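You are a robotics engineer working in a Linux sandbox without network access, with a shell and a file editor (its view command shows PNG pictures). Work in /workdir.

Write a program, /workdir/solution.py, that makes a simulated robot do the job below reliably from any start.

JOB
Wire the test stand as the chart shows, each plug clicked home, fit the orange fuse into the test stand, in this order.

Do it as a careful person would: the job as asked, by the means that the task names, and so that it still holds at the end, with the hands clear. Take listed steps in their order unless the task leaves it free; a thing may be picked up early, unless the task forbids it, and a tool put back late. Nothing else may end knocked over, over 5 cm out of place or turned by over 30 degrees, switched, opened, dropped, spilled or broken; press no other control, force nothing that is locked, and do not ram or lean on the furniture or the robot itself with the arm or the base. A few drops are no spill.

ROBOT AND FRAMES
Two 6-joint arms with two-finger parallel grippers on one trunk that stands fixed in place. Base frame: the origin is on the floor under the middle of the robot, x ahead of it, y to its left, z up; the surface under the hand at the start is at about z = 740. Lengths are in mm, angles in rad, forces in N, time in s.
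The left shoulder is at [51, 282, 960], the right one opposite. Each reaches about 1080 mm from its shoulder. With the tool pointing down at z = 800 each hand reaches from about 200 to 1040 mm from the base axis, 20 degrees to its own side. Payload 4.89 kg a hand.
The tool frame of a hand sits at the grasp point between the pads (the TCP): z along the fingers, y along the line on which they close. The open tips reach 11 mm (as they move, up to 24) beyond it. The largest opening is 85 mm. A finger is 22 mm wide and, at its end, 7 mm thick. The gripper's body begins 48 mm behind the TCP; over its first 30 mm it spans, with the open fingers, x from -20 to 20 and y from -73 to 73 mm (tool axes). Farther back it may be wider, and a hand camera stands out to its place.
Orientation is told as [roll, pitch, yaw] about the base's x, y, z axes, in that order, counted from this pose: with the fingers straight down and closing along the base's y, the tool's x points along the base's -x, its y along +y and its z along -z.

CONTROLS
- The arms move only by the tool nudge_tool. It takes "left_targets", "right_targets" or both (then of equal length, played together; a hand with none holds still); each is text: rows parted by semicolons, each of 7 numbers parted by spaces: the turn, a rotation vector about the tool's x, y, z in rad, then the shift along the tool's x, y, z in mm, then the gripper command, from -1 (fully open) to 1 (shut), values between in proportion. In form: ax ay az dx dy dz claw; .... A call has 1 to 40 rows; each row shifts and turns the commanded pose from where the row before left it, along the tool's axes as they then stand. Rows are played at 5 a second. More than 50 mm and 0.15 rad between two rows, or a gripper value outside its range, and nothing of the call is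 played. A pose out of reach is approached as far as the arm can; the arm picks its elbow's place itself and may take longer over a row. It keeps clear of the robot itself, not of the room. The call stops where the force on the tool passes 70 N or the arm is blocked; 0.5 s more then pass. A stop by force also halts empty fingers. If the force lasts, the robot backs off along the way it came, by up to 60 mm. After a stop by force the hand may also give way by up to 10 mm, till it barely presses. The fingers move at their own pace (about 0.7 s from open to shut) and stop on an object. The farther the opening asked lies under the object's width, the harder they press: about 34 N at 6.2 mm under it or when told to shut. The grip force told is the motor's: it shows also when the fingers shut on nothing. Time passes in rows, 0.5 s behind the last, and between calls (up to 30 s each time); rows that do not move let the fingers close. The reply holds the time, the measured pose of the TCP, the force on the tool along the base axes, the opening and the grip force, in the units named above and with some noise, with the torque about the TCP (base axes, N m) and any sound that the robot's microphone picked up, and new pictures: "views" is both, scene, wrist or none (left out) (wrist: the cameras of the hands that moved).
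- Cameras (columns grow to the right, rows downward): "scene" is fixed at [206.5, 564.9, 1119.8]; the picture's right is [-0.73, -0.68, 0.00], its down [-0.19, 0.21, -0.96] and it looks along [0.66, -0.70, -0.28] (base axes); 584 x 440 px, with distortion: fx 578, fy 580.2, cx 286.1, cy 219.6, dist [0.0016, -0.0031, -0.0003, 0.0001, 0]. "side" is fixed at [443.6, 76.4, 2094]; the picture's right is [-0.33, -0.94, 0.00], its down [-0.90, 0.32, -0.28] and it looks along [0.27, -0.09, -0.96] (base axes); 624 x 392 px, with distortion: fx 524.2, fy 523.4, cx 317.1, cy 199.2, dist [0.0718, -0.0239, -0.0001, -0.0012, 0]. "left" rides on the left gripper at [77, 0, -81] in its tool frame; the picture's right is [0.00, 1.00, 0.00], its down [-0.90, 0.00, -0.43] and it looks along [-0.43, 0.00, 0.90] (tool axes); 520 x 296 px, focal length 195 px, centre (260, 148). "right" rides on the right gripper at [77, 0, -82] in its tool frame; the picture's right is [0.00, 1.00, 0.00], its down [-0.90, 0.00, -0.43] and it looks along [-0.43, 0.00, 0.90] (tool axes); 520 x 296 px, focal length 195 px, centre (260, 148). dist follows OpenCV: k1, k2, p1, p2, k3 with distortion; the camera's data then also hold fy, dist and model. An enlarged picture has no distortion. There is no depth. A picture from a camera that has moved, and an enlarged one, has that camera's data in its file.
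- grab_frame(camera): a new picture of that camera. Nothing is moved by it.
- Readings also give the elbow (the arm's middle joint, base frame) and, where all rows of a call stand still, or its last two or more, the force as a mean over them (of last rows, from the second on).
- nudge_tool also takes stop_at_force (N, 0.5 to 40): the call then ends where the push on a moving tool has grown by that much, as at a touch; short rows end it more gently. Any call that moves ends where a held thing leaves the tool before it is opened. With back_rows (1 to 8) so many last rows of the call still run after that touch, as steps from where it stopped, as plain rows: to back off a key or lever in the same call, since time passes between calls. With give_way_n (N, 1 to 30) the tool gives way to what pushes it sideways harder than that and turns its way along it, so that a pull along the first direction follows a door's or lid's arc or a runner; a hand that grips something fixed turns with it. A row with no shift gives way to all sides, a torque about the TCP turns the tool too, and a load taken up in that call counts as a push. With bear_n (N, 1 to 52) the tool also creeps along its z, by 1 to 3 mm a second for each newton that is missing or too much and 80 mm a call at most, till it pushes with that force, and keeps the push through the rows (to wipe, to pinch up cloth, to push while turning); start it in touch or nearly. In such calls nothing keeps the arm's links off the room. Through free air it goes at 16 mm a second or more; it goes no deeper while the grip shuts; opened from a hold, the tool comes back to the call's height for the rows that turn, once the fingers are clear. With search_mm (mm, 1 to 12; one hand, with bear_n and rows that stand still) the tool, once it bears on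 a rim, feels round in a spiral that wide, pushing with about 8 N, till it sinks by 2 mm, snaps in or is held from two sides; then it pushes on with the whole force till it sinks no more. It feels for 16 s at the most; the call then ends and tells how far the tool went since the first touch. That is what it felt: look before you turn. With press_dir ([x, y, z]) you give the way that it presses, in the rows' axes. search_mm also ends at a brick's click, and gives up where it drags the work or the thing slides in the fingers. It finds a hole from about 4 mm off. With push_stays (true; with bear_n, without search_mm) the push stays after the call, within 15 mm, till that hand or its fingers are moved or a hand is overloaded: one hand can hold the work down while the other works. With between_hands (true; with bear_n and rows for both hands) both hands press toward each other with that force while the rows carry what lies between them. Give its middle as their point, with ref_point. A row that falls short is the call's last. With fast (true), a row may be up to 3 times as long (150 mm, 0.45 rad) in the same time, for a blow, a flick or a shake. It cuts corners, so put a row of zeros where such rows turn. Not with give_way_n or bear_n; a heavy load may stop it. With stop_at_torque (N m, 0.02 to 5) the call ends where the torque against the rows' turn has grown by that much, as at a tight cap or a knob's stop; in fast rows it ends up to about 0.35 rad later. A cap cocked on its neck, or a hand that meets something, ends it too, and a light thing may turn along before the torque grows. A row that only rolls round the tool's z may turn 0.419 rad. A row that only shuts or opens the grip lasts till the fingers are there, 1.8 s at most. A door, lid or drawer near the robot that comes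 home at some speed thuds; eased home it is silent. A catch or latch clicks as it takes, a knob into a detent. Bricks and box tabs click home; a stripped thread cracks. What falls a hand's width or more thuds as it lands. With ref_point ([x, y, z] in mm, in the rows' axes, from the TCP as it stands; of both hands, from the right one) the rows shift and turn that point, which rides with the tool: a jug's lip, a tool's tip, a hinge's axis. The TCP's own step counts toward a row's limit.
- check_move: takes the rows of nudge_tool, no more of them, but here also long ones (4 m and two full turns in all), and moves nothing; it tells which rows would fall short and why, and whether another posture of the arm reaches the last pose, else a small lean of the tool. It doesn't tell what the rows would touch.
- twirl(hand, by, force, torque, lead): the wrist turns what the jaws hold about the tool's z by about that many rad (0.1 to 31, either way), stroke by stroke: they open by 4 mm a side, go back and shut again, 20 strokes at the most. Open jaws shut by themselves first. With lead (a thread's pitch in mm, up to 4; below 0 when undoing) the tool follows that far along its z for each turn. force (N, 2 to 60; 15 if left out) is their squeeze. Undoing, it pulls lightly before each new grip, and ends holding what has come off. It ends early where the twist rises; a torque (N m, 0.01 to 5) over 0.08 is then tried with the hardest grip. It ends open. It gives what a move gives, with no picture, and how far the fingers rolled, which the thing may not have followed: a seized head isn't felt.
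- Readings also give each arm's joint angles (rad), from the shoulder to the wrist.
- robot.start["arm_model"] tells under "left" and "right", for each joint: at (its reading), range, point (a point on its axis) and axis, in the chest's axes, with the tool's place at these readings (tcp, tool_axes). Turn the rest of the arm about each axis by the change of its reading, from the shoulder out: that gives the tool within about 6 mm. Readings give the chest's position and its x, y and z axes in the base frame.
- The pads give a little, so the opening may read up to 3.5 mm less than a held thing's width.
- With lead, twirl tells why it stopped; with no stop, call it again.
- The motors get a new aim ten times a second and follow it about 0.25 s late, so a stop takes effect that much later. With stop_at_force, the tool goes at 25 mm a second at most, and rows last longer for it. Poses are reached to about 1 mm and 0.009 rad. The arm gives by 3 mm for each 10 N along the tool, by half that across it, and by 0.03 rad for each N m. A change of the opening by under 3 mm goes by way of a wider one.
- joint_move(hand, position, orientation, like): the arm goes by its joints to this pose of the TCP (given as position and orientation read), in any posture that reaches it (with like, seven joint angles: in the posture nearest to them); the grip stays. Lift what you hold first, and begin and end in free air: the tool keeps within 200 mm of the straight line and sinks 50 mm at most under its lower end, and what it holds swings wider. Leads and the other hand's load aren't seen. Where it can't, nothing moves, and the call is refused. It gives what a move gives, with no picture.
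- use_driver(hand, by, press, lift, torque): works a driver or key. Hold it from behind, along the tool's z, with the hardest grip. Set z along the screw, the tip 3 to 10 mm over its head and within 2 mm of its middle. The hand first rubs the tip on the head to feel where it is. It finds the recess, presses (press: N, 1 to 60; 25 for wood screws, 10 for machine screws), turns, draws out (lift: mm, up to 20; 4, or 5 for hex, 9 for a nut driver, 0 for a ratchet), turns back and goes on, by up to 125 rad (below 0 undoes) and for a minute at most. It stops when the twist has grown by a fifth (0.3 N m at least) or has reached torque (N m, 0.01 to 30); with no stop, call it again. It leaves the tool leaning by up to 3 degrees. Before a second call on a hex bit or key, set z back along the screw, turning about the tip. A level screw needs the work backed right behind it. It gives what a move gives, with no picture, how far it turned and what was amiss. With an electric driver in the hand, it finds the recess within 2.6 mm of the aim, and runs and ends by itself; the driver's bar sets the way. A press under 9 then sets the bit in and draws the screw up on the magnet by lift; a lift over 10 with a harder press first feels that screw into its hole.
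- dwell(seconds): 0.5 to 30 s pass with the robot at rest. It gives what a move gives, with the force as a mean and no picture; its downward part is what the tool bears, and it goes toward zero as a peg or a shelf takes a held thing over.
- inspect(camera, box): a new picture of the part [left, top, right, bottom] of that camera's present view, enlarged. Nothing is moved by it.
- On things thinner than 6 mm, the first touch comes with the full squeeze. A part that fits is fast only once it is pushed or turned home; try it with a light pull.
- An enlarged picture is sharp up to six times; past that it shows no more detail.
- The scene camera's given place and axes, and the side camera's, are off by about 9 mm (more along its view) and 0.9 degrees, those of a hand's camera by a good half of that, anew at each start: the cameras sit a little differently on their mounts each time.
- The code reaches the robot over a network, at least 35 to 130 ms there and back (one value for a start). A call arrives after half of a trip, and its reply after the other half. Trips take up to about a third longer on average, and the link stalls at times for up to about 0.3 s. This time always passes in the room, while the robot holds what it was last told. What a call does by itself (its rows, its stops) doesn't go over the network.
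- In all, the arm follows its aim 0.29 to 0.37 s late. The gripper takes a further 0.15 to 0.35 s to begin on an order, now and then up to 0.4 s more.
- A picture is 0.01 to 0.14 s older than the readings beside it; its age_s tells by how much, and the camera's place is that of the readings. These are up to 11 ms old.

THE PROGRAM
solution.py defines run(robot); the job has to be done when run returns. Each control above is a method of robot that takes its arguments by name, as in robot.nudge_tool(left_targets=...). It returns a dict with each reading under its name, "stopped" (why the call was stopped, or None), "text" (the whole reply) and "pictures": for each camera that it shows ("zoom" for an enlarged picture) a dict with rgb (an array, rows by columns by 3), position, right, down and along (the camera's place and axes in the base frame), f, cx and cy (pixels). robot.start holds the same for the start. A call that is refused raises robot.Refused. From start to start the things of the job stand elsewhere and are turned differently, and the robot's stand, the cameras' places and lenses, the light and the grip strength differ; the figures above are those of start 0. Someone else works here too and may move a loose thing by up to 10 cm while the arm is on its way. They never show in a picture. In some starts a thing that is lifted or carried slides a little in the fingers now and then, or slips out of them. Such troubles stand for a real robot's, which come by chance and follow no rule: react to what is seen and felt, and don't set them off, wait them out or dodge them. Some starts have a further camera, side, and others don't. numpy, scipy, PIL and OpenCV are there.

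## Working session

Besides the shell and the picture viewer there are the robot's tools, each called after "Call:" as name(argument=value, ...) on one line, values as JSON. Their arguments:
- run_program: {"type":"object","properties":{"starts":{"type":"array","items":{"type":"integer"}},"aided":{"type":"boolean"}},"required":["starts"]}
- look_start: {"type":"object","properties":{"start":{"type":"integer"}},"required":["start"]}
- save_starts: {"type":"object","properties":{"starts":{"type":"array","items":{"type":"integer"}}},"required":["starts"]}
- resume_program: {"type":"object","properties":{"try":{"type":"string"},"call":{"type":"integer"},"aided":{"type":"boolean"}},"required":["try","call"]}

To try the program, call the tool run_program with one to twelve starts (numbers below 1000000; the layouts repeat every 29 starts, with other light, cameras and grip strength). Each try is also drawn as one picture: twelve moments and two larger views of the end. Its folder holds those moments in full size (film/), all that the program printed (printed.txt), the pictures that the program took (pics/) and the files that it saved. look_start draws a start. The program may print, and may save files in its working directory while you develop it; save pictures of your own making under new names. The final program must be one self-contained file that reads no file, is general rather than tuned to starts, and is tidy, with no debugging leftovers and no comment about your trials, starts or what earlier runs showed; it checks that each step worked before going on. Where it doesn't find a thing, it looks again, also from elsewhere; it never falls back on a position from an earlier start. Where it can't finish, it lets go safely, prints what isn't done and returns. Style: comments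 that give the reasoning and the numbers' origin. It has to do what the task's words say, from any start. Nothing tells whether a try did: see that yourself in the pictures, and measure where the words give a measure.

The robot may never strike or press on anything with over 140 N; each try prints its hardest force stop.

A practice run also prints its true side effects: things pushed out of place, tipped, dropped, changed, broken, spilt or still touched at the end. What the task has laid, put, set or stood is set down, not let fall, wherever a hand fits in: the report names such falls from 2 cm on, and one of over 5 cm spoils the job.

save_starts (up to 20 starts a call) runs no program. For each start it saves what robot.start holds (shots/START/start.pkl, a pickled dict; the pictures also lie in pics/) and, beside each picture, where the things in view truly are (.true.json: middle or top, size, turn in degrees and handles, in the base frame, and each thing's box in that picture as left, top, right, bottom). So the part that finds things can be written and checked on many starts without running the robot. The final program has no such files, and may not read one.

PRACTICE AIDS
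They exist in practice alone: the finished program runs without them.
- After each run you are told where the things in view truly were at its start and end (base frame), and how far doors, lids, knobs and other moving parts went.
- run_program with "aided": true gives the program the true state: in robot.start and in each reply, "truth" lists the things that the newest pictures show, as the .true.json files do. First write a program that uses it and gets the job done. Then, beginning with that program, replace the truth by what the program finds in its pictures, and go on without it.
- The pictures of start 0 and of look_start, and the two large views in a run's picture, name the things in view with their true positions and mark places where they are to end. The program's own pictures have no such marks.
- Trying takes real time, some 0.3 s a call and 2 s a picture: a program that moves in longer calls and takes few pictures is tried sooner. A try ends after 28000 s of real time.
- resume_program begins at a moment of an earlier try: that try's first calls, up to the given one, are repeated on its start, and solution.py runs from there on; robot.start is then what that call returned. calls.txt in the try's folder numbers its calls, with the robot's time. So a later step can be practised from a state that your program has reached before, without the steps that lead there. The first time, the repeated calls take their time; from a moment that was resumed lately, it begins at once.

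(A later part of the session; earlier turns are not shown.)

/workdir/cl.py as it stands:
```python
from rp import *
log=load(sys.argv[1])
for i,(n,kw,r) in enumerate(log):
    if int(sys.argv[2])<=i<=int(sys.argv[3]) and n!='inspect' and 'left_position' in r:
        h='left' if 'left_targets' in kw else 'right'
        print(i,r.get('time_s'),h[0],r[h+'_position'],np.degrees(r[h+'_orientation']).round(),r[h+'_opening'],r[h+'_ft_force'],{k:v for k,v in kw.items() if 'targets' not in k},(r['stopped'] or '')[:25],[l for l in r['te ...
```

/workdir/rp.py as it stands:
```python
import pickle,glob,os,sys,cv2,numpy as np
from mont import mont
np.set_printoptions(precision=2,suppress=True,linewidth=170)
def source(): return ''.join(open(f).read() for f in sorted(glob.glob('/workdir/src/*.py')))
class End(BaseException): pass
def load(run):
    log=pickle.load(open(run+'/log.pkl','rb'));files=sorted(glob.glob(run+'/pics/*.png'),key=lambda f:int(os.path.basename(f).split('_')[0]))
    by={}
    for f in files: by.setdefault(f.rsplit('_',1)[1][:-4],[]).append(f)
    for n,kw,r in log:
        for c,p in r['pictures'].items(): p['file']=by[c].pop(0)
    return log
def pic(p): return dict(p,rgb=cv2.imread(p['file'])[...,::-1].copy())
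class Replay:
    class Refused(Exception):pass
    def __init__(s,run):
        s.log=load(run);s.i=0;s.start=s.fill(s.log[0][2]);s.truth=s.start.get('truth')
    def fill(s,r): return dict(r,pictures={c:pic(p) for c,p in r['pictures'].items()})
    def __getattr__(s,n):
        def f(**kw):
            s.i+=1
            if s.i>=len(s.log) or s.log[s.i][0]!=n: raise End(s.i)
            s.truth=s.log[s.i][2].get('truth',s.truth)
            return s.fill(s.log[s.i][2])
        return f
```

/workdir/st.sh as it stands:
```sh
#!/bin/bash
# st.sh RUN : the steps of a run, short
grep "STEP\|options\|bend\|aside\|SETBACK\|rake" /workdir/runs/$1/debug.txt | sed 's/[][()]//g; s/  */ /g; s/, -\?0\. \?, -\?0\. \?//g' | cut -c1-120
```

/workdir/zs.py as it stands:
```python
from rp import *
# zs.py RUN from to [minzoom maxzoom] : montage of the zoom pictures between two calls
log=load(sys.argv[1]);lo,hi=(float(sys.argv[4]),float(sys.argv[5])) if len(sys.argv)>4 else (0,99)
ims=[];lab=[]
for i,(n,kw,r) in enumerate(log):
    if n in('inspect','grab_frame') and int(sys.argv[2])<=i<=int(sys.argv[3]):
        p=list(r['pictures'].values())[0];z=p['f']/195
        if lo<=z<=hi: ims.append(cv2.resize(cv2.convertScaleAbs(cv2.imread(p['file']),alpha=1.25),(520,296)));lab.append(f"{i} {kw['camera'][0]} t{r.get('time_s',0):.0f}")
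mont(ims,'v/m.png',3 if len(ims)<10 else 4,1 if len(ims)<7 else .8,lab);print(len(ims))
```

```bash
cd /workdir; sed -n 400,800p src/6_job.py
```

```text
            hand.shift(outward, step=3, **press or dict(stop_at_force=10))
            debug("raked", hand.stopped, hand.force)
        hand.move(backed_off(hand.pose), step=20)

    def let_go(self, hand, opening):
        self.load = None
        hand.grip(opening)
        hand.move(backed_off(hand.pose), step=20)

    def load_pose(self):
        return self.load.hand.pose @ self.load.held

    def bring(self, *frames, **options):
        """Move what is held through these poses. False if stopped on the way."""
        hand, thing, held, _ = self.load
        arrived = hand.move(*(frame @ np.linalg.inv(held) for frame in frames), **options)
        if hand.opening < 5 or "left the tool" in (hand.stopped or ""):
            debug("stopped", hand.stopped, hand.opening, self.tell(self.load_pose()))
            self.last_seen[thing.colour] = self.load_pose()[:3, 3]
            self.let_go(hand, thing.width + LET_GO)
            raise Setback(f"the {thing.name} slipped out of the fingers")
        return arrived

    def hoist_spot(self, hand, plug):
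        """Bare table on the hand's own side, from where a lead can be laid toward its socket."""
        y = np.clip(SOCKETS[plug.socket] + 280 * hand.side, -300, 330)
        return self.free_spots((-130, y, 0))[0]

    def carry(self, goal, hoist_over=None):
        """Lift the load clear and take it over the goal."""
        if isinstance(self.load.thing, Fuse):
            return self.carry_fuse(goal)
        hand, plug, held, origin = self.load
        start = backed_off(hand.pose, 20) @ held
        off_face = shifted(start, self.stand[:3, 0] * min(0, -45 - self.on_stand(start)[0]))
        way = [start, self.over(off_face, CARRY), self.over(goal, CARRY)]
        if hoist_over is not None:
            # Hanging, a lead comes out from under the others and untwists. It hangs 70 mm
            # behind the held plug, and its other plug stays about where it touches the table.
            way.insert(2, pose(goal[:3, :3], hoist_over + 70 * goal[:3, 0] + HOIST * UP))
        # A free lead drags with under 1 N; it takes 9 N to pull out a plug or shift the stand.
        if not self.bring(*way, step=10, stop_at_force=4):
            self.caught.add(plug.colour)
            raise Setback(f"the {plug.colour} lead caught on something")

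    def carry_fuse(self, goal):
        """Go no higher than the way needs, so that the fuse would not fall far."""
        hand, fuse, held, _ = self.load
        start = backed_off(hand.pose, 20) @ held
        ends = [self.over(frame, 55) @ np.linalg.inv(held) for frame in (start, goal)]
        tools = ends[:1] + hand.way(*ends, step=20, turn=8)
        heights = [next((height for height in (70, 95, 120, 135)
                         if self.clearance(fuse, self.over(tool, height), fuse.width) > 20), 155)
                   for tool in tools]
        self.bring(start, *(self.over(tool, height) @ held for tool, height
                            in zip(tools, maximum_filter1d(heights, 3))), step=25)

    def set_down(self, goal):
        """Lower the load till it touches, and let go."""
        hand, thing = self.load.hand, self.load.thing
        self.bring(shifted(goal, 20 * UP), step=10)
        self.bring(shifted(goal, -3 * UP), step=2, stop_at_force=3)
        self.last_seen[thing.colour] = goal[:3, 3]
        self.let_go(hand, thing.width + LET_GO)

    def lay(self, goal, hoist_over=None):
        """Come down on a slope, so that a cable trails and doesn't buckle up into the hand."""
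        colour = self.load.thing.colour
        run_up = 45 if colour in WIRING else 0
        self.carry(goal @ pose(at=(-run_up, 0, 0)), hoist_over)
        self.set_down(goal)
        if hoist_over is not None:
            self.last_seen[colour] = (goal[:3, 3] + hoist_over) / 2

    def line_up(self, hoist_over=None):
        """Bring the load to just short of its hole, and true to it."""
        home, pin = self.home(self.load.thing), self.load.thing.pin
        far, near = (home @ pose(at=(-pin - gap, 0, 0)) for gap in (14, 4))
        self.carry(far, hoist_over)
        self.bring(far, step=15)
        debug("far", self.robot.inspect(camera=self.load.hand.name, box=[208, 130, 312, 190]) and self.error(self.load.thing, self.load_pose()))
        # A move ends up to 1 mm off, which is all the play there is; the readings are better.
        for _ in range(4):
            arrived = self.bring(near, step=4, stop_at_force=6, rest=2)
            debug("ready", to_local(home, self.load_pose()[:3, 3]))
            if not arrived or np.linalg.norm(to_local(near, self.load_pose()[:3, 3])[1:]) < 0.35:
                break

    def push_home(self):
        """Push the load in till it snaps, and let go."""
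        hand, thing = self.load.hand, self.load.thing
        home = self.home(thing)
        inward = home[:3, 0]

        def short():
            return -to_local(home, self.load_pose()[:3, 3])[0]

        def on_rim():
            return not hand.snapped and short() > max(5, thing.pin - 4)

        hand.snapped = False
        # A plug snaps in at about 12 N and the fuse at 17; much more slides the stand.
        for force in (14, 20, 26):
            self.bring(shifted(self.load_pose(), inward * (short() + GIVE * force)), step=1.5,
                       stop_at_force=force)
            debug("pushed", to_local(home, self.load_pose()[:3, 3]), hand.force @ home[:3, :3], hand.snapped)
            if on_rim():
                self.bring(rest=1, bear_n=13, search_mm=5,
                           press_dir=list(inward @ hand.pose[:3, :3]))
                debug("searched", to_local(home, self.load_pose()[:3, 3]), hand.force @ home[:3, :3], hand.snapped, hand.stopped)
            if hand.snapped or on_rim():
                break
        if not hand.snapped:
            self.bring(shifted(self.load_pose(), -inward * (thing.pin + 14 - short())), step=5)
            raise Setback(f"the {thing.name} did not snap home")
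        hand.shift(inward * GIVE * min(0, hand.force @ inward))
        self.let_go(hand, thing.width + LET_GO)

    def set_aside(self, thing, rough, hoist=False):
        """Lay the thing where it is free to be gripped for fitting."""
        wanted = FUSE_SPOT
        if isinstance(thing, Plug):
            wanted = (-110, SOCKETS[thing.socket], 0)
        places = self.free_places(thing, wanted)
        first = self.nearer_hand(rough[:3, 3])
        for hand in sorted(self.hands, key=lambda hand: hand is not first):
            spot = self.hoist_spot(hand, thing) if hoist else None
            place = self.take_to_move(hand, thing, rough, places)
            if place is not None:
                return self.lay(place, spot)
        raise Setback(f"the fingers have no room round the {thing.name}")

    def fit_in(self, thing, rough):
        """Fit the thing if it can be gripped for that as it lies; tell whether it could."""
        for hand in self.able_hands(thing, rough):
            self.track_stand(hand, self.on_stand(self.home(thing))[1])
            frame, loose = self.examine(hand, thing, rough)
            plan = self.plan(hand, thing, frame, fitting_grips(thing), [self.home(thing)], loose)
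            if plan and plan.score > -4:
                debug("plan", hand.name, round(plan.score, 1), tool_angles(plan.grip.tool), plan.grip.tool[:3, 3], plan.grip.opening)
                self.take(hand, thing, frame, plan.grip)
                self.line_up()
                self.push_home()
                return True
        return False

    def free_lead(self, plug, found):
        """Draw a lead out from under the stand, while the other hand raises that a little."""
        y = np.mean([self.on_stand(frame)[1] for frame in found])
        hand, helper = self.hands if y > BATTERY[1] + 20 else self.hands[::-1]
        # The helper leans to its own side, as far as it must to reach.
        holds = [tool_pose(to_world(self.stand, BATTERY), self.yaw + 90 * helper.side, -tilt)
                 @ pose(at=(0, 0, -tip_length(72))) for tilt in (20, 28, 36, 44)]
        hold = next((hold for hold in holds if self.spare_reach(helper, hold) > 6), None)
        if hold is None:
            self.caught.discard(plug.colour)
            raise Setback("the battery is out of reach")
        # The plug is laid down well aside of where it is raised, for the cable to trail.
        places = self.free_places(plug, (-100, y - 150, 0))
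        place = self.take_to_move(hand, plug, min(found, key=lambda f: self.on_stand(f)[0]), places)
        if place is None:
            raise Setback(f"the fingers have no room round the {plug.name}")
        self.bring(shifted(self.load_pose(), 30 * UP),
                   level(self.yaw, to_world(self.stand, (-150, y, 45))), step=10, stop_at_force=3)
        self.active, helper.width = helper, WIDEST      # so that the loaded hand is not parked
        try:
            self.travel(helper, shifted(hold, 55 * UP))
            if not helper.move(hold, step=5, stop_at_force=6):
                raise Setback("the fingers met something beside the battery")
            helper.grip(0)
            helper.shift(14 * UP, step=3, rest=2)       # the arm yields: the board rises by 3 mm
            debug("lifted", self.on_stand(helper.pose) - self.on_stand(hold), helper.force, helper.opening)
            freed = self.bring(level(self.yaw, to_world(self.stand, (-190, y, 200))), step=10,
                               stop_at_force=9)
            debug("drawn", self.tell(hand.pose), hand.force, hand.stopped)
        finally:
            if helper.width < WIDEST:
                helper.move(hold, step=2)
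                helper.grip(WIDEST)
            helper.shift(55 * UP)
            self.park()
            self.active = hand
        if not freed:
            raise Setback(f"the {plug.colour} lead is still caught")
        self.caught.discard(plug.colour)
        self.set_down(place)

    def put_load_down(self):
        """After a setback, lay what is still held on the table."""
        _, thing, _, origin = self.load
        if isinstance(thing, Fuse):
            return self.lay(origin)
        goal = origin
        if thing.colour not in self.caught:
            spot = to_world(self.stand, (-100, self.on_stand(self.load_pose())[1], 0))
            goal = lying(thing, spot, self.yaw)
        self.bring(self.over(self.load_pose(), CARRY), self.over(goal, CARRY), step=10,
                   stop_at_force=7)
        self.set_down(goal)

    def sits_home(self, thing):
        """Look at a fitted thing and push it again if it stands out. False if it is gone."""
        home = self.home(thing)
        hand = self.nearer_hand(home[:3, 3])
        away = (-130, 0, 160) if isinstance(thing, Plug) else (-170, 0, 110)
        self.view_from(hand, home[:3, 3], to_world(level(self.yaw), away), self.yaw)
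        view = self.look(hand, home[:3, 3], 3.5)
        frame, quality = fit(thing, [view], home, (4, 1, 0.1, 0.01, 0.5, 1))
        debug("gap", thing.name, to_local(home, frame[:3, 3]), round(quality, 2), self.error(thing, frame))
        if quality < 0.5:
            # A cable may hide a plug, so only the sight of its open socket counts against it.
            return (isinstance(thing, Plug)
                    and SOCKETS[thing.socket] not in pair_holes(view, self.stand, 5)[0][:, 1])
        if to_local(home, frame[:3, 3])[0] < -5:        # far from the open sockets it errs by 3 mm
            self.grip_fitted(hand, thing, frame)
            self.push_home()
        return True

    # -- The steps; each tells whether it is done --
    def get_bearings(self):
        self.find_stand()
        for hand in self.right, self.left:
            self.calibrate(hand)
        self.find_wall()
        debug("wall", self.wall)
        return True

    def clear_fuse(self):
        """Have the fuse lie out of the leads' way, so that none drags it off or buries it."""
        rough = self.find_fuse()
        x, y, _ = self.on_stand(rough)
        if x < 20 and y < 440:
            self.set_aside(Fuse(), rough)
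        return True

    def look_over(self, colour, found):
        """Note whether a lead runs under the stand, or would get wound round another lead."""
        view = self.survey(np.mean([to_world(frame, (-80, 0, 0)) for frame in found], axis=0))
        self.looked_over.add(colour)
        if runs_under(view, colour, found, self.solids()[:len(STAND_BOXES)]):
            self.caught.add(colour)
        ys = [self.on_stand(frame)[1] for frame in found] + [SOCKETS[n] for n in WIRING[colour]]
        if any(min(ys) < SOCKETS[name] < max(ys) for name in self.filled):
            self.tangled.add(colour)
        debug("bend", colour in self.caught, colour in self.tangled)

    def lay_anew(self, colour, found):
        """Hoist a lead by its outer plug, after a setback by the other, and lay it out."""
        rough = sorted(found, key=lambda frame: self.on_stand(frame)[0])[self.setbacks % len(found)]
        socket = min(WIRING[colour], key=lambda name: abs(SOCKETS[name] - self.on_stand(rough)[1]))
        self.set_aside(Plug(colour, socket), rough, hoist=True)
        self.tangled.discard(colour)

    def next_plug(self, colour, found, free):
        """The plug to go in next, with its rough pose."""
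        # The left plug goes to the left socket, so that the lead is not twisted. The farther
        # socket comes first, so that its cable doesn't hang over the other plug.
        to_left = np.cross(UP, sum(frame[:3, 0] for frame in found))
        found = sorted(found, key=lambda frame: -frame[:3, 3] @ to_left)
        options = [(Plug(colour, socket), frame) for socket, frame in zip(free, found)]
        options.sort(key=lambda option: -np.linalg.norm(
            self.home(option[0])[:3, 3] - self.last_seen[colour]))
        debug("options", [(plug.socket, self.tell(frame)) for plug, frame in options])
        return options[self.setbacks // 2 % len(options)]

    def plug_in(self, colour):
        """Put one more plug of a lead into its socket, or bring the lead to where it can be."""
        free = [name for name in WIRING[colour] if name not in self.filled]
        found = self.find_plugs(colour)[:len(free)]
        if len(found) == 2 and colour not in self.looked_over:
            self.look_over(colour, found)
        if len(free) == 2 and colour in self.caught:
            self.free_lead(Plug(colour, free[1]), found)
            return False
        self.caught.discard(colour)
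        if len(free) == 2 and colour in self.tangled and self.setbacks < 2:
            self.lay_anew(colour, found)
            return False
        plug, rough = self.next_plug(colour, found, free)
        if self.fit_in(plug, rough):
            self.filled[plug.socket] = plug
            self.last_seen[colour] = (rough[:3, 3] + to_world(self.home(plug), (-100, 0, 0))) / 2
            return True
        if len(free) == 2:
            self.lay_anew(colour, found)
        else:
            self.set_aside(plug, rough)
        return False

    def fetch_other_end(self, plug):
        """Take a fitted plug out, hoist its lead so that it comes to lie anew, and put it back."""
        home = self.home(plug)
        hand = self.nearer_hand(home[:3, 3])
        spot = self.hoist_spot(hand, plug)
        self.track_stand(hand, SOCKETS[plug.socket])
        self.grip_fitted(hand, plug, self.home(plug))
        self.bring(self.home(plug) @ pose(at=(-plug.pin - 15, 0, 0)), step=2)
        self.line_up(spot)
        self.push_home()
        self.filled[plug.socket] = plug
        self.last_seen[plug.colour] = spot
        return True

    def check_plugs(self):
        self.track_stand(self.left, 100)
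        for plug in list(self.filled.values()):
            if self.sits_home(plug):
                self.filled[plug.socket] = plug
            else:
                self.filled.pop(plug.socket, None)
        return True

    def fit_fuse(self):
        fuse = Fuse()
        if not self.fuse_in:
            rough = self.find_fuse()
            self.fuse_in = self.fit_in(fuse, rough)
            if not self.fuse_in:
                self.set_aside(fuse, rough)
        self.fuse_in = self.fuse_in and self.sits_home(fuse)
        return self.fuse_in

    def persist(self, step, *arguments, attempts=ATTEMPTS):
        """Repeat a step, each time from a fresh look, till it is done; tell whether it is."""
        self.setbacks = 0
        for _ in range(attempts):
            try:
                if self.load:
                    self.put_load_down()
                if step(*arguments):
                    return True
            except (Setback, self.robot.Refused) as setback:
                self.setbacks += 1
                print(f"Setback: {setback}.")
                debug("SETBACK", setback)
        return False

    def open_sockets(self):
        return [name for names in WIRING.values() for name in names if name not in self.filled]

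    def wire(self, colour):
        """Put in both plugs of a lead. If the second can't be had, fetch it with the first."""
        for fetch in False, True:
            fitted = [plug for plug in self.filled.values() if plug.colour == colour]
            if fetch and len(fitted) == 1:
                self.persist(self.fetch_other_end, *fitted, attempts=1)
            while set(WIRING[colour]) - set(self.filled) and self.persist(self.plug_in, colour):
                pass

    def do(self):
        if not self.persist(self.get_bearings, attempts=4):
            return
        # A lead that gives trouble is left till the others are out of its way.
        for _ in range(3):
            for colour in WIRING:
                self.fuse_clear = self.fuse_clear or self.persist(self.clear_fuse)
                self.wire(colour)
            self.persist(self.check_plugs, attempts=3)
            if not self.open_sockets():
                self.persist(self.fit_fuse, attempts=3 * ATTEMPTS)
                return

    def leave(self):
        """Lay down what may still be held, clear the hands away and tell what is not done."""
        self.persist(lambda: True, attempts=2)
        self.park()
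        for name in self.open_sockets():
            print(f"Not done: no plug is in the socket {name}.")
        if not self.fuse_in:
            print("Not done: the orange fuse is not fitted.")


def run(robot):
    job = Job(robot)
    job.do()
    job.leave()
```

```bash
cd /workdir; ./st.sh 028_start76 | cut -c1-170 | head -120
```

```text
STEP 28 clear_fuse
aside left 6.0 180. -0. 0. -0. -0. 21.68 42 -130.1, 495. , 4.8, 180. , 1.6, 0. 
STEP 56 plug_in red
bend False False
options 'POWER', -83.4, 127.6, 6.5, 71.5, 'OUT', -99.7, 141.2, 6.5, 61.5
aside left -15.7 180. 28. 0. 16.12 -0. 22.96 19 -140.9, 195.2, 6.5, 40.
SETBACK the fingers met something beside the red plug
STEP 93 plug_in red
options 'POWER', -83.4, 128.4, 6.5, 71.5, 'OUT', -98.8, 142. , 6.5, 71.5
aside left -12.6 0. 15. 0. -8.99 0. 20.64 19 -140.9, 195.2, 6.5, 0.
SETBACK the fingers met something beside the red plug
STEP 128 plug_in red
options 'POWER', -83.3, 129.7, 6.5, 71.6, 'OUT', -99.6, 142.3, 6.5, 71.6
aside right -15.6 0. -15. 0. 8.99 0. 20.64 19 -141. , 195.1, 6.5, 0.
SETBACK the fingers met something beside the red plug
STEP 162 plug_in red
options 'POWER', -83.5, 127.6, 6.5, 71.7, 'OUT', -98.9, 141.1, 6.5, 71.7
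aside left -12.0 180. -15. 0. -12.99 0. 20.64 19 -140.9, 195.2, 6.5, 0.
SETBACK the fingers met something beside the red plug
STEP 196 plug_in red
options 'POWER', -82.9, 128.2, 6.5, 71.5, 'OUT', -98.3, 142.8, 6.5, 71.5
aside right -16.0 180. -0. 0. 9. -0. 18.62 19 -141. , 195.1, 6.5, 0.
SETBACK the fingers met something beside the red plug
STEP 230 plug_in red
options 'POWER', -84.1, 128.2, 6.5, 71.6, 'OUT', -99.6, 142.7, 6.5, 71.6
aside left -15.8 0. -0. 0. 9. 0. 18.62 19 -140.9, 195.2, 6.5, 0.
SETBACK the fingers met something beside the red plug
STEP 264 plug_in red
options 'POWER', -83.6, 129.4, 6.5, 71.6, 'OUT', -99. , 143. , 6.5, 71.6
aside right -11.1 0. 42. 0. -18.84 0. 21.78 19 -141. , 195.1, 6.5, 0.
STEP 305 plug_in red
options 'POWER', -209.4, -2.6, 6.5, -68.3, 'OUT', -140.3, 203.5, 6.5, 1.7
STEP 329 plug_in red
options 'OUT', -145.6, 217.7, 6.5, 71.7
STEP 355 plug_in blue
bend False True
aside left 4.6 0. -0. 0. 0. 0. 18.62 19 -95.6, 83.4, 6.5, 0.
STEP 383 plug_in blue
options 'SIGNAL', -92.1, 79.3, 6.5, -8.3, 'SERVO', -163.1, 286.3, 6.5, 61.7
STEP 410 plug_in blue
options 'SERVO', -155.7, 221.7, 6.5, 91.7
STEP 436 plug_in yellow
bend False False
options 'MOTOR', -104.6, -147.9, 6.5, 61.7, 'IN', -69. , -165.9, 6.5, 61.7
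STEP 468 plug_in yellow
options 'IN', -46.9, -156.6, 6.5, -8.3
STEP 510 fit_fuse
```

```bash
cd /workdir; ./st.sh 028_start70 | cut -c1-170 | tail -60; echo ======; ./st.sh 028_start80 | cut -c1-170 | tail -70
```

```text
STEP 28 clear_fuse
aside left 6.0 180. -0. 0. -0. -0. 19.68 42 -129.8, 495. , 4.8, 180. , 1.6, 0. 
STEP 56 plug_in red
bend False False
options 'POWER', -16.9, 90.3, 6.5, 77.5, 'OUT', -162.2, 86.5, 6.5, 117.5
aside right 6.0 0. -0. 0. 0. 0. 18.62 26 -154.7, 167.9, 6.5, 0.
STEP 83 plug_in red
options 'OUT', -155.5, 173.7, 6.5, -2.5, 'POWER', -163.2, -77.2, 6.5, -62.5
STEP 109 plug_in red
options 'POWER', -160.8, -72.4, 6.5, -82.4
STEP 139 plug_in blue
bend False True
aside left 4.6 0. -0. 0. 0. 0. 18.62 19 -94.8, 67.4, 6.5, 0.
STEP 166 plug_in blue
options 'SIGNAL', -93.5, 63.8, 6.5, -22.4, 'SERVO', -159.3, 310.7, 6.5, 67.6
STEP 191 plug_in blue
options 'SERVO', -158.9, 219.7, 6.5, 87.7
STEP 217 plug_in yellow
bend False False
options 'MOTOR', -87.1, -153.5, 6.5, 67.6, 'IN', -50.7, -169. , 6.5, 67.6
STEP 246 plug_in yellow
options 'IN', -36.1, -155.9, 6.5, -2.4
STEP 288 fit_fuse
SETBACK the orange fuse did not snap home
SETBACK the orange fuse slipped out of the fingers
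STEP 327 fit_fuse
aside left 1.8 90. -15. -0. 3.6 3.83 23.72 35 -129.8, 495. , 4.8, 180. , 1.6, 0. 
SETBACK the orange fuse slipped out of the fingers
STEP 353 fit_fuse
aside left 6.0 180. -0. 0. -0. -0. 19.68 42 -129.8, 495. , 4.8, 180. , 1.6, 0. 
SETBACK the orange fuse slipped out of the fingers
STEP 379 fit_fuse
aside left 6.0 180. -0. 0. -0. -0. 19.68 42 -129.8, 495. , 4.8, 180. , 1.6, 0. 
STEP 407 fit_fuse
======
STEP 28 clear_fuse
aside left 6.0 180. -0. 0. -0. -0. 19.68 42 -130. , 495. , 4.8, 180. , 1.6, 0. 
STEP 56 plug_in red
bend False False
options 'POWER', -55. , 123. , 6.5, 70., 'OUT', -91. , 139. , 6.5, 70.
aside right -7.5 0. -0. 0. 5. 0. 18.62 19 -50. , 211. , 6.5, 0.
STEP 83 plug_in red
options 'POWER', -177. , -29. , 6.5, -80., 'OUT', -48. , 212. , 6.5, 10.
STEP 109 plug_in red
options 'OUT', -45.9, 204.4, 6.5, 40.
STEP 135 plug_in blue
bend False True
aside left 4.6 0. -0. 0. 0. 0. 18.62 19 -80. , 68. , 6.5, 0.
STEP 164 plug_in blue
options 'SIGNAL', -76.9, 62.5, 6.5, -30., 'SERVO', -117.1, 323.5, 6.5, 70.
STEP 189 plug_in blue
options 'SERVO', -124.9, 225.9, 6.5, 80.
STEP 215 plug_in yellow
bend False False
options 'MOTOR', -142. , -139. , 6.5, 120., 'IN', -108. , -118. , 6.5, 120.
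STEP 244 plug_in yellow
options 'IN', -51.6, -75.9, 6.5, 40.
aside right -5.8 0. 28. 0. -12.12 0. 20.96 26 -95. , -177. , 6.5, 0.
SETBACK the fingers did not close on the yellow plug alone
STEP 269 plug_in yellow
options 'IN', -41.7, -77. , 6.5, 140.
SETBACK the yellow plug is no longer where it was seen
STEP 279 plug_in yellow
options 'IN', -42.7, -77. , 6.5, 140.
SETBACK the fingers can't get at the yellow plug
STEP 289 plug_in yellow
options 'IN', -41.7, -77. , 6.5, 140.
SETBACK the fingers can't get at the yellow plug
STEP 299 plug_in yellow
options 'IN', -42.7, -77. , 6.5, 140.
SETBACK the fingers can't get at the yellow plug
STEP 330 plug_in yellow
options 'IN', -100.2, -258.8, 6.5, -70.
STEP 370 fit_fuse
```

```bash
cd /workdir; python3 zs.py runs/028_start76 56 130; python3 cl.py runs/028_start76 70 95 | cut -c1-200
```

```text
32
70 141.4 r [451.3, -297.1, 1022.4] [0. 0. 0.] 85.3 [-0.3, 0.3, 0.8] {}  
71 146.7 l [772.2, -165.9, 918.6] [ -0. -40.  -1.] 85.1 [0.3, 0.0, 0.3] {}  
73 150.0 l [800.7, 34.5, 880.6] [ 0. -2. -0.] 85.1 [0.5, 0.4, -0.1] {}  
75 152.8 l [723.2, -42.7, 912.5] [  0. -24.   0.] 85.1 [-0.6, 0.4, -0.4] {}  
77 155.4 l [796.6, -113.6, 880.1] [ 0. -4.  0.] 85.1 [0.7, 0.7, -0.4] {}  
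79 160.7 l [743.1, -6.8, 981.8] [-0. -3.  0.] 85.1 [-0.6, -0.6, 0.7] {}  
81 164.9 l [727.9, 159.2, 983.5] [ 0. -2.  0.] 85.1 [0.0, 0.5, -0.7] {}  
83 167.9 l [782.9, 47.6, 880.1] [ 0. -2. -0.] 85.1 [0.3, 0.3, -0.5] {}  
85 170.8 l [708.1, -28.7, 914.5] [ -0. -24.   0.] 85.1 [1.3, -0.9, -0.6] {}  
87 173.6 l [783.4, -103.3, 879.9] [ 0. -2. -0.] 85.1 [-0.1, 0.7, 0.0] {}  
89 183.2 l [772.7, 13.5, 822.9] [   0.  -28. -116.] 18.9 [-0.1, -0.4, 0.3] {}  
91 186.1 l [762.9, -9.6, 782.2] [   0.  -28. -116.] 18.9 [1.1, 0.3, 0.2] {'stop_at_force': 8}  
92 187.9 l [761.5, -11.3, 774.3] [   0.  -28. -116.] 18.9 [0.6, 1.3, 1.0] {'stop_at_force': 5} stopped in row 6 (left ha 
93 189.0 l [772.3, 10.2, 820.1] [   0.  -28. -116.] 18.9 [-0.7, 0.2, -0.5] {}  
94 194.5 l [763.6, -34.3, 984.3] [ 0. -2. -0.] 85.2 [0.0, 0.3, 0.2] {}  
```

View /workdir/v/m.png

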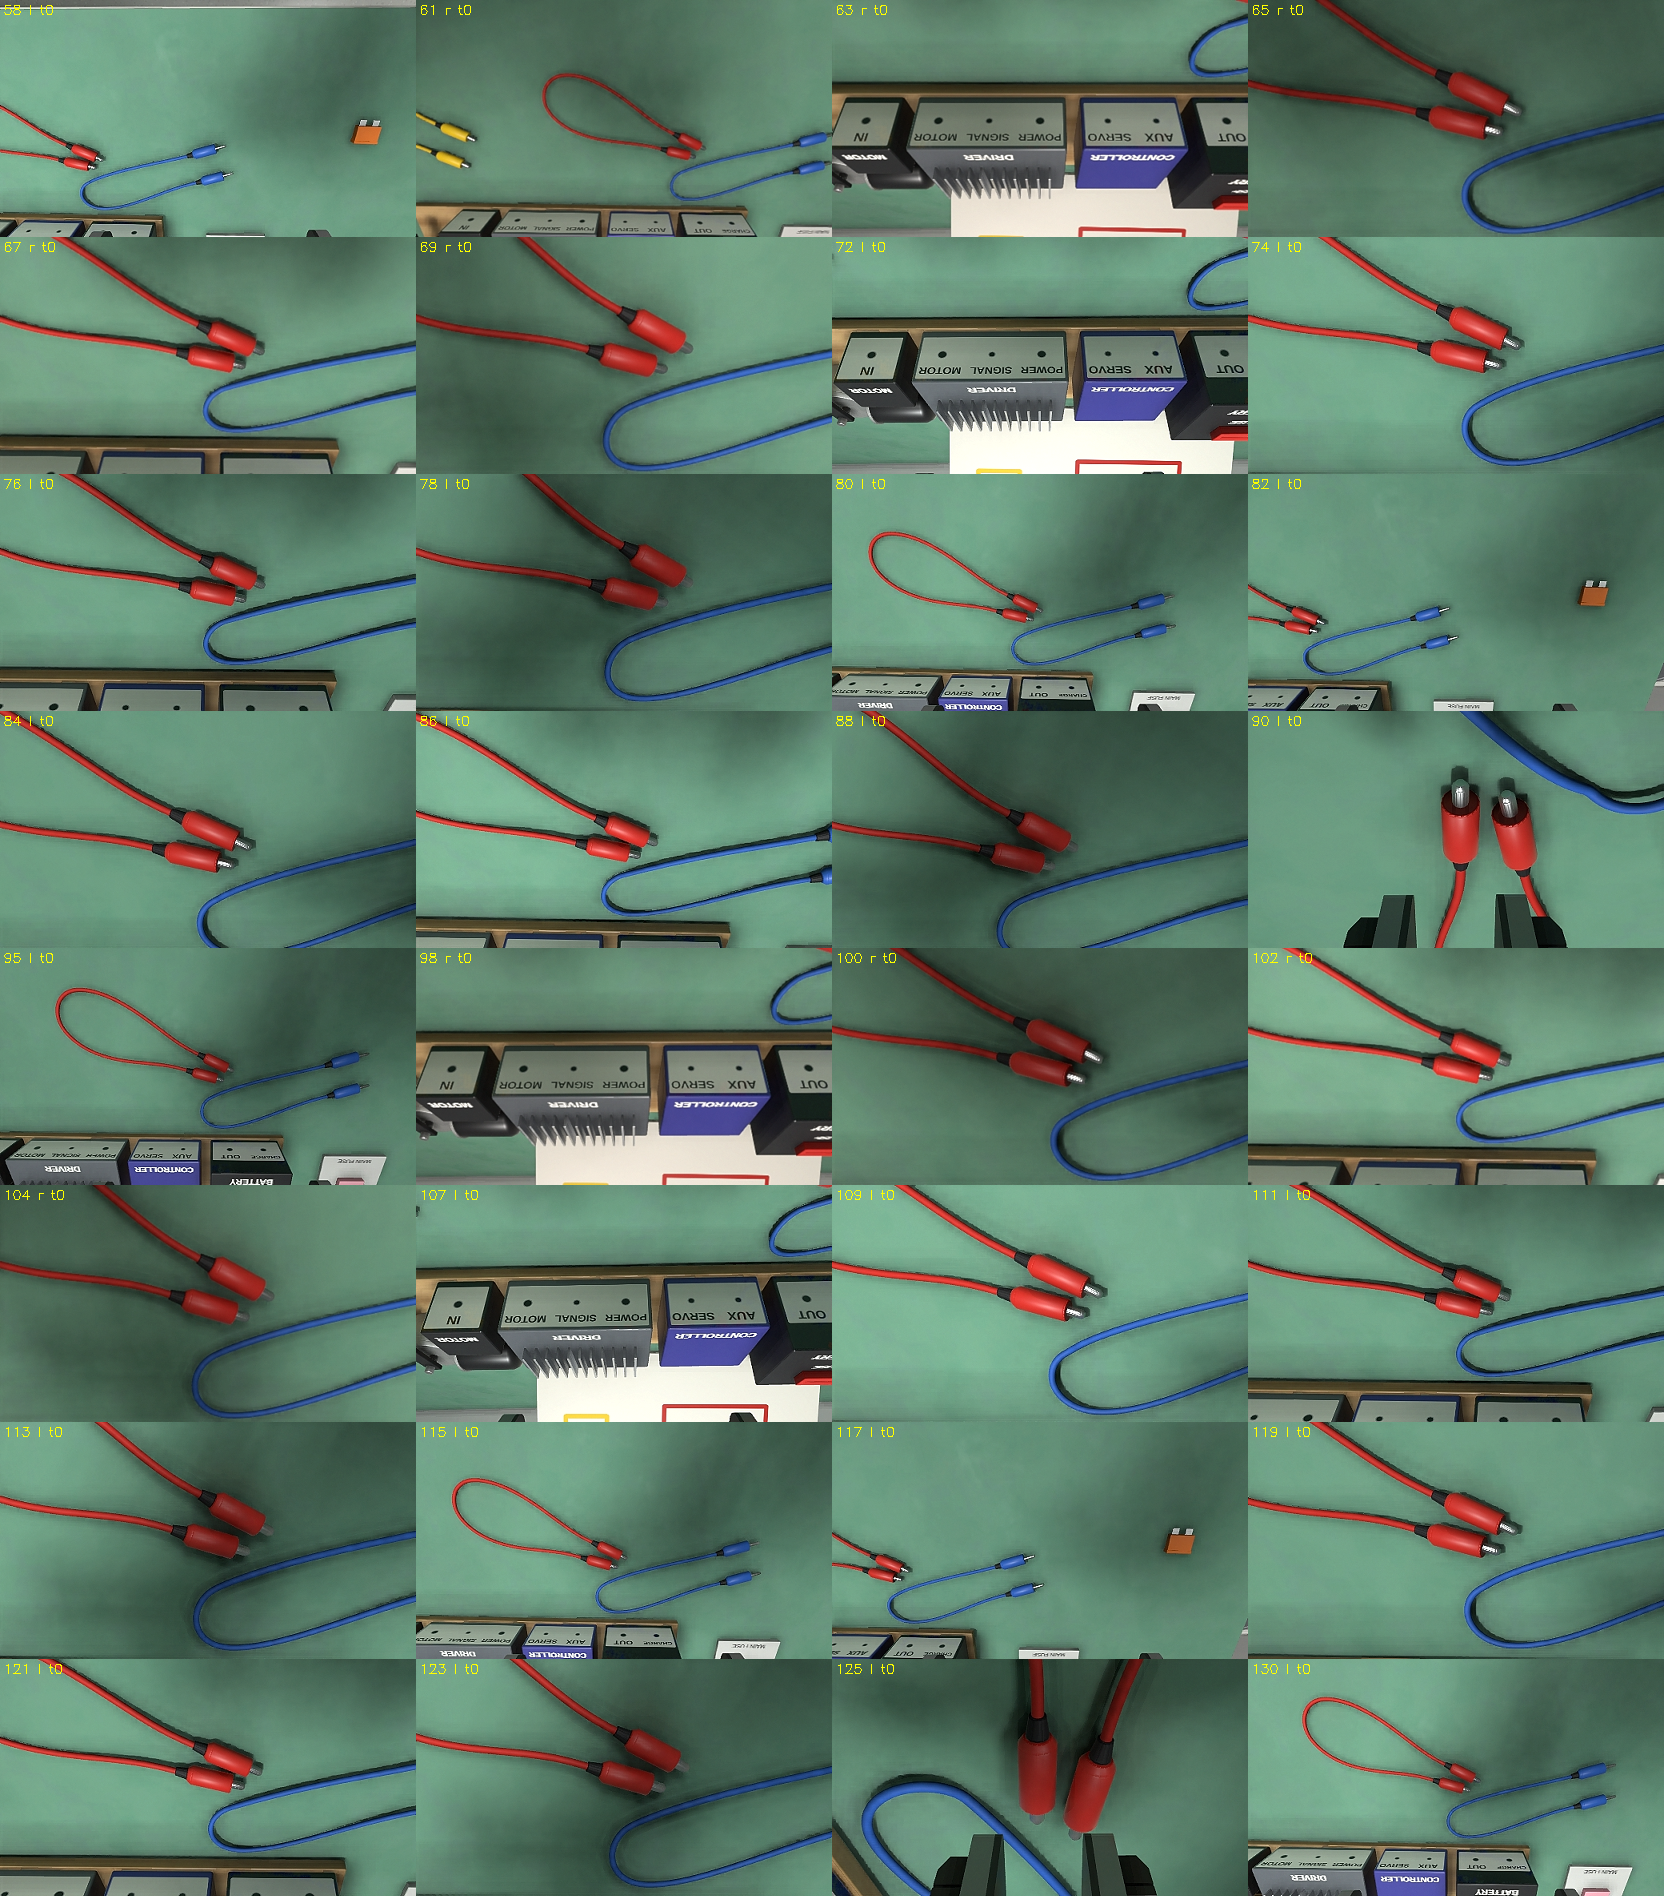

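```bash
cd /workdir; python3 zs.py runs/028_start70 288 440; python3 cl.py runs/028_start70 300 380 | cut -c1-200; cat runs/028_start70/printed.txt | tail -20
```

```text
53
300 680.6 l [798.4, 64.7, 922.3] [  0. -40.   2.] 85.2 [-0.4, -1.0, -0.5] {}  
302 685.2 l [767.4, 461.2, 874.5] [-0. -2.  0.] 85.2 [-0.7, -0.3, -0.2] {}  
304 688.0 l [693.6, 380.6, 913.1] [  0. -24.   0.] 85.2 [-0.2, 0.3, -0.4] {}  
306 690.9 l [768.8, 305.7, 880.1] [ 0. -2.  0.] 85.2 [-0.1, 0.1, 0.2] {}  
308 697.2 l [791.7, 384.1, 811.8] [-0. 40.  3.] 44.7 [-0.4, 0.9, 0.2] {}  
310 700.2 l [760.2, 382.7, 777.4] [-0. 40.  3.] 44.7 [0.2, 0.5, 1.6] {'stop_at_force': 8}  
311 702.1 l [751.3, 383.4, 764.8] [-0. 40.  4.] 44.7 [0.0, 0.1, 0.3] {'stop_at_force': 5}  
312 703.5 l [751.4, 383.7, 765.1] [-0. 40.  4.] 30.0 [0.0, 0.4, 1.7] {}  
313 709.0 l [906.1, 72.6, 893.0] [  0. -48.   2.] 30.0 [-0.7, 0.8, -0.3] {}  
314 709.9 l [907.9, 76.2, 884.3] [ -0. -48.   3.] 30.0 [0.6, 0.2, -0.6] {}  
316 711.8 l [908.0, 76.2, 875.1] [  0. -48.   2.] 30.0 [0.3, -0.5, 0.3] {'stop_at_force': 6}  
317 713.2 l [906.7, 74.9, 873.8] [ -0. -48.   3.] 30.0 [-0.3, 0.1, -0.5] {'stop_at_force': 6}  
318 714.5 l [907.5, 75.8, 873.7] [ -0. -48.   3.] 30.0 [0.6, 0.3, -0.4] {'stop_at_force': 6}  
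319 715.9 l [906.6, 75.2, 875.0] [ -0. -48.   3.] 30.0 [-0.1, 0.3, -0.1] {'stop_at_force': 6}  
320 718.4 l [905.4, 76.2, 872.6] [  0. -48.   2.] 30.0 [0.6, -1.3, 2.1] {'stop_at_force': 14} stopped in row 10 (left h 
321 735.8 l [908.4, 74.8, 863.8] [  1. -49.   1.] 30.0 [-5.1, 7.4, 7.7] {'bear_n': 13, 'search_mm': 5, 'press_dir': [np.float64(0.7479711121750001), np.float64(-0.0006637311718648971), np.float64(0.66
322 737.5 l [908.2, 74.8, 863.5] [  0. -50.   1.] 30.0 [-0.7, 5.9, 18.4] {'stop_at_force': 20}  
323 739.5 l [908.0, 74.8, 863.4] [  0. -50.   1.] 30.0 [-6.2, 9.3, 30.5] {'stop_at_force': 26}  
324 741.3 l [908.8, 74.7, 863.8] [  0. -49.   1.] 30.0 [-3.5, 5.1, 1.0] {}  
325 744.9 l [818.1, 238.0, 844.8] [ 0. -1.  2.] 0.2 [0.3, -0.5, 0.9] {} stopped in row 15 (left h ['heard: thud']
326 746.5 l [819.1, 236.9, 844.0] [ 0. -1.  2.] 40.9 [0.3, -0.8, -0.1] {}  
327 748.0 l [818.5, 236.2, 903.4] [ 0. -1.  2.] 40.9 [0.2, 0.8, 0.2] {}  
328 751.4 l [821.1, 187.2, 982.1] [ 0. -3.  0.] 85.2 [0.7, 1.0, -0.2] {}  
330 754.3 l [822.5, 300.2, 983.9] [-0. -2.  0.] 85.2 [-0.4, -0.2, -0.1] {}  
332 757.8 l [942.9, 257.0, 878.2] [ 0. -2. -0.] 85.2 [-0.3, -0.8, 0.7] {}  
334 760.7 l [869.3, 186.1, 914.3] [ -0. -24.   0.] 85.2 [0.0, -0.1, 1.3] {}  
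336 763.4 l [926.8, 123.3, 891.3] [ 0. -9.  0.] 85.2 [-0.7, -0.4, -0.3] {}  
338 769.9 l [736.8, 376.6, 980.8] [-0. -3. -0.] 85.2 [1.1, 0.2, -0.2] {}  
340 774.2 l [947.4, 259.2, 881.7] [ 0. -2. -0.] 85.2 [-0.8, 0.9, -1.0] {}  
342 777.1 l [868.6, 188.9, 910.5] [ -0. -24.   0.] 85.2 [1.2, 0.1, -0.5] {}  
344 779.8 l [927.2, 120.1, 883.7] [ 0. -9.  0.] 85.2 [-1.1, 0.1, -0.3] {}  
346 790.4 l [911.0, 180.6, 828.3] [  0.  15. 122.] 35.1 [-0.2, 0.6, 0.1] {}  
348 793.4 l [916.7, 171.9, 782.8] [  0.  15. 122.] 35.1 [-0.4, -0.9, 0.0] {'stop_at_force': 8}  
349 795.4 l [917.4, 166.1, 769.3] [  0.  15. 122.] 35.1 [0.6, -0.1, 0.2] {'stop_at_force': 5}  
350 796.7 l [916.8, 166.1, 770.6] [  0.  15. 122.] 22.5 [-2.1, 0.3, 2.6] {}  
351 801.1 l [837.1, 259.8, 815.5] [ 1. 15. 31.] 0.0 [0.2, -0.2, -0.2] {} stopped in row 19 (left h 
352 802.7 l [837.2, 259.1, 816.5] [ 1. 15. 32.] 41.5 [0.4, -0.9, 0.2] {}  
353 804.2 l [850.4, 266.4, 874.1] [ 1. 15. 32.] 41.5 [0.3, -0.6, 0.1] {}  
354 807.4 l [832.0, 210.1, 984.3] [-0. -3. -0.] 85.0 [-0.1, -0.4, -0.3] {}  
356 810.3 l [830.6, 323.0, 980.2] [-0. -3. -0.] 85.0 [0.0, -0.3, 0.2] {}  
358 813.8 l [937.2, 328.5, 878.3] [ 0. -2.  0.] 85.0 [0.4, -0.4, 0.3] {}  
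360 816.7 l [861.9, 253.9, 912.8] [  0. -24.  -0.] 85.0 [0.2, -0.2, 0.0] {}  
362 819.6 l [933.0, 182.4, 879.4] [-0. -4.  0.] 85.0 [0.5, 0.3, -0.7] {}  
364 825.6 l [737.2, 374.1, 981.6] [ 0. -3.  0.] 85.0 [-0.4, 0.2, 0.8] {}  
366 829.7 l [937.0, 334.1, 879.2] [ 0. -2.  0.] 85.0 [0.0, 0.5, 0.4] {}  
368 832.6 l [860.3, 253.0, 908.6] [ -1. -24.   0.] 85.0 [0.1, 0.3, 0.3] {}  
370 835.3 l [931.7, 181.9, 882.2] [ 0. -4.  0.] 85.0 [0.7, -0.7, -0.5] {}  
372 842.0 l [907.2, 196.9, 824.9] [  0.  -0. -13.] 42.5 [0.1, -0.5, -0.5] {}  
374 845.0 l [908.6, 194.7, 778.5] [ -0.   0. -14.] 42.5 [-0.2, 0.1, -0.1] {'stop_at_force': 8}  
375 846.9 l [907.4, 197.2, 765.9] [  0.  -0. -13.] 42.5 [0.5, 0.5, 0.2] {'stop_at_force': 5}  
376 849.0 l [907.4, 197.1, 765.2] [  0.  -0. -13.] 30.0 [0.7, 0.0, -0.7] {}  
377 853.4 l [737.9, 378.6, 815.9] [-0. -2.  2.] 0.0 [0.1, 0.1, 0.3] {} stopped in row 17 (left h 
378 855.0 l [737.9, 378.6, 815.9] [-0. -2.  2.] 41.1 [0.3, 0.3, 0.0] {}  
379 856.3 l [737.4, 380.1, 876.7] [-0. -2.  2.] 41.1 [0.3, 0.2, 0.2] {}  
380 859.1 l [735.7, 326.5, 980.9] [ 0. -2.  0.] 85.3 [-0.3, -0.2, -0.3] {}  
real 1138 cpu 75
```

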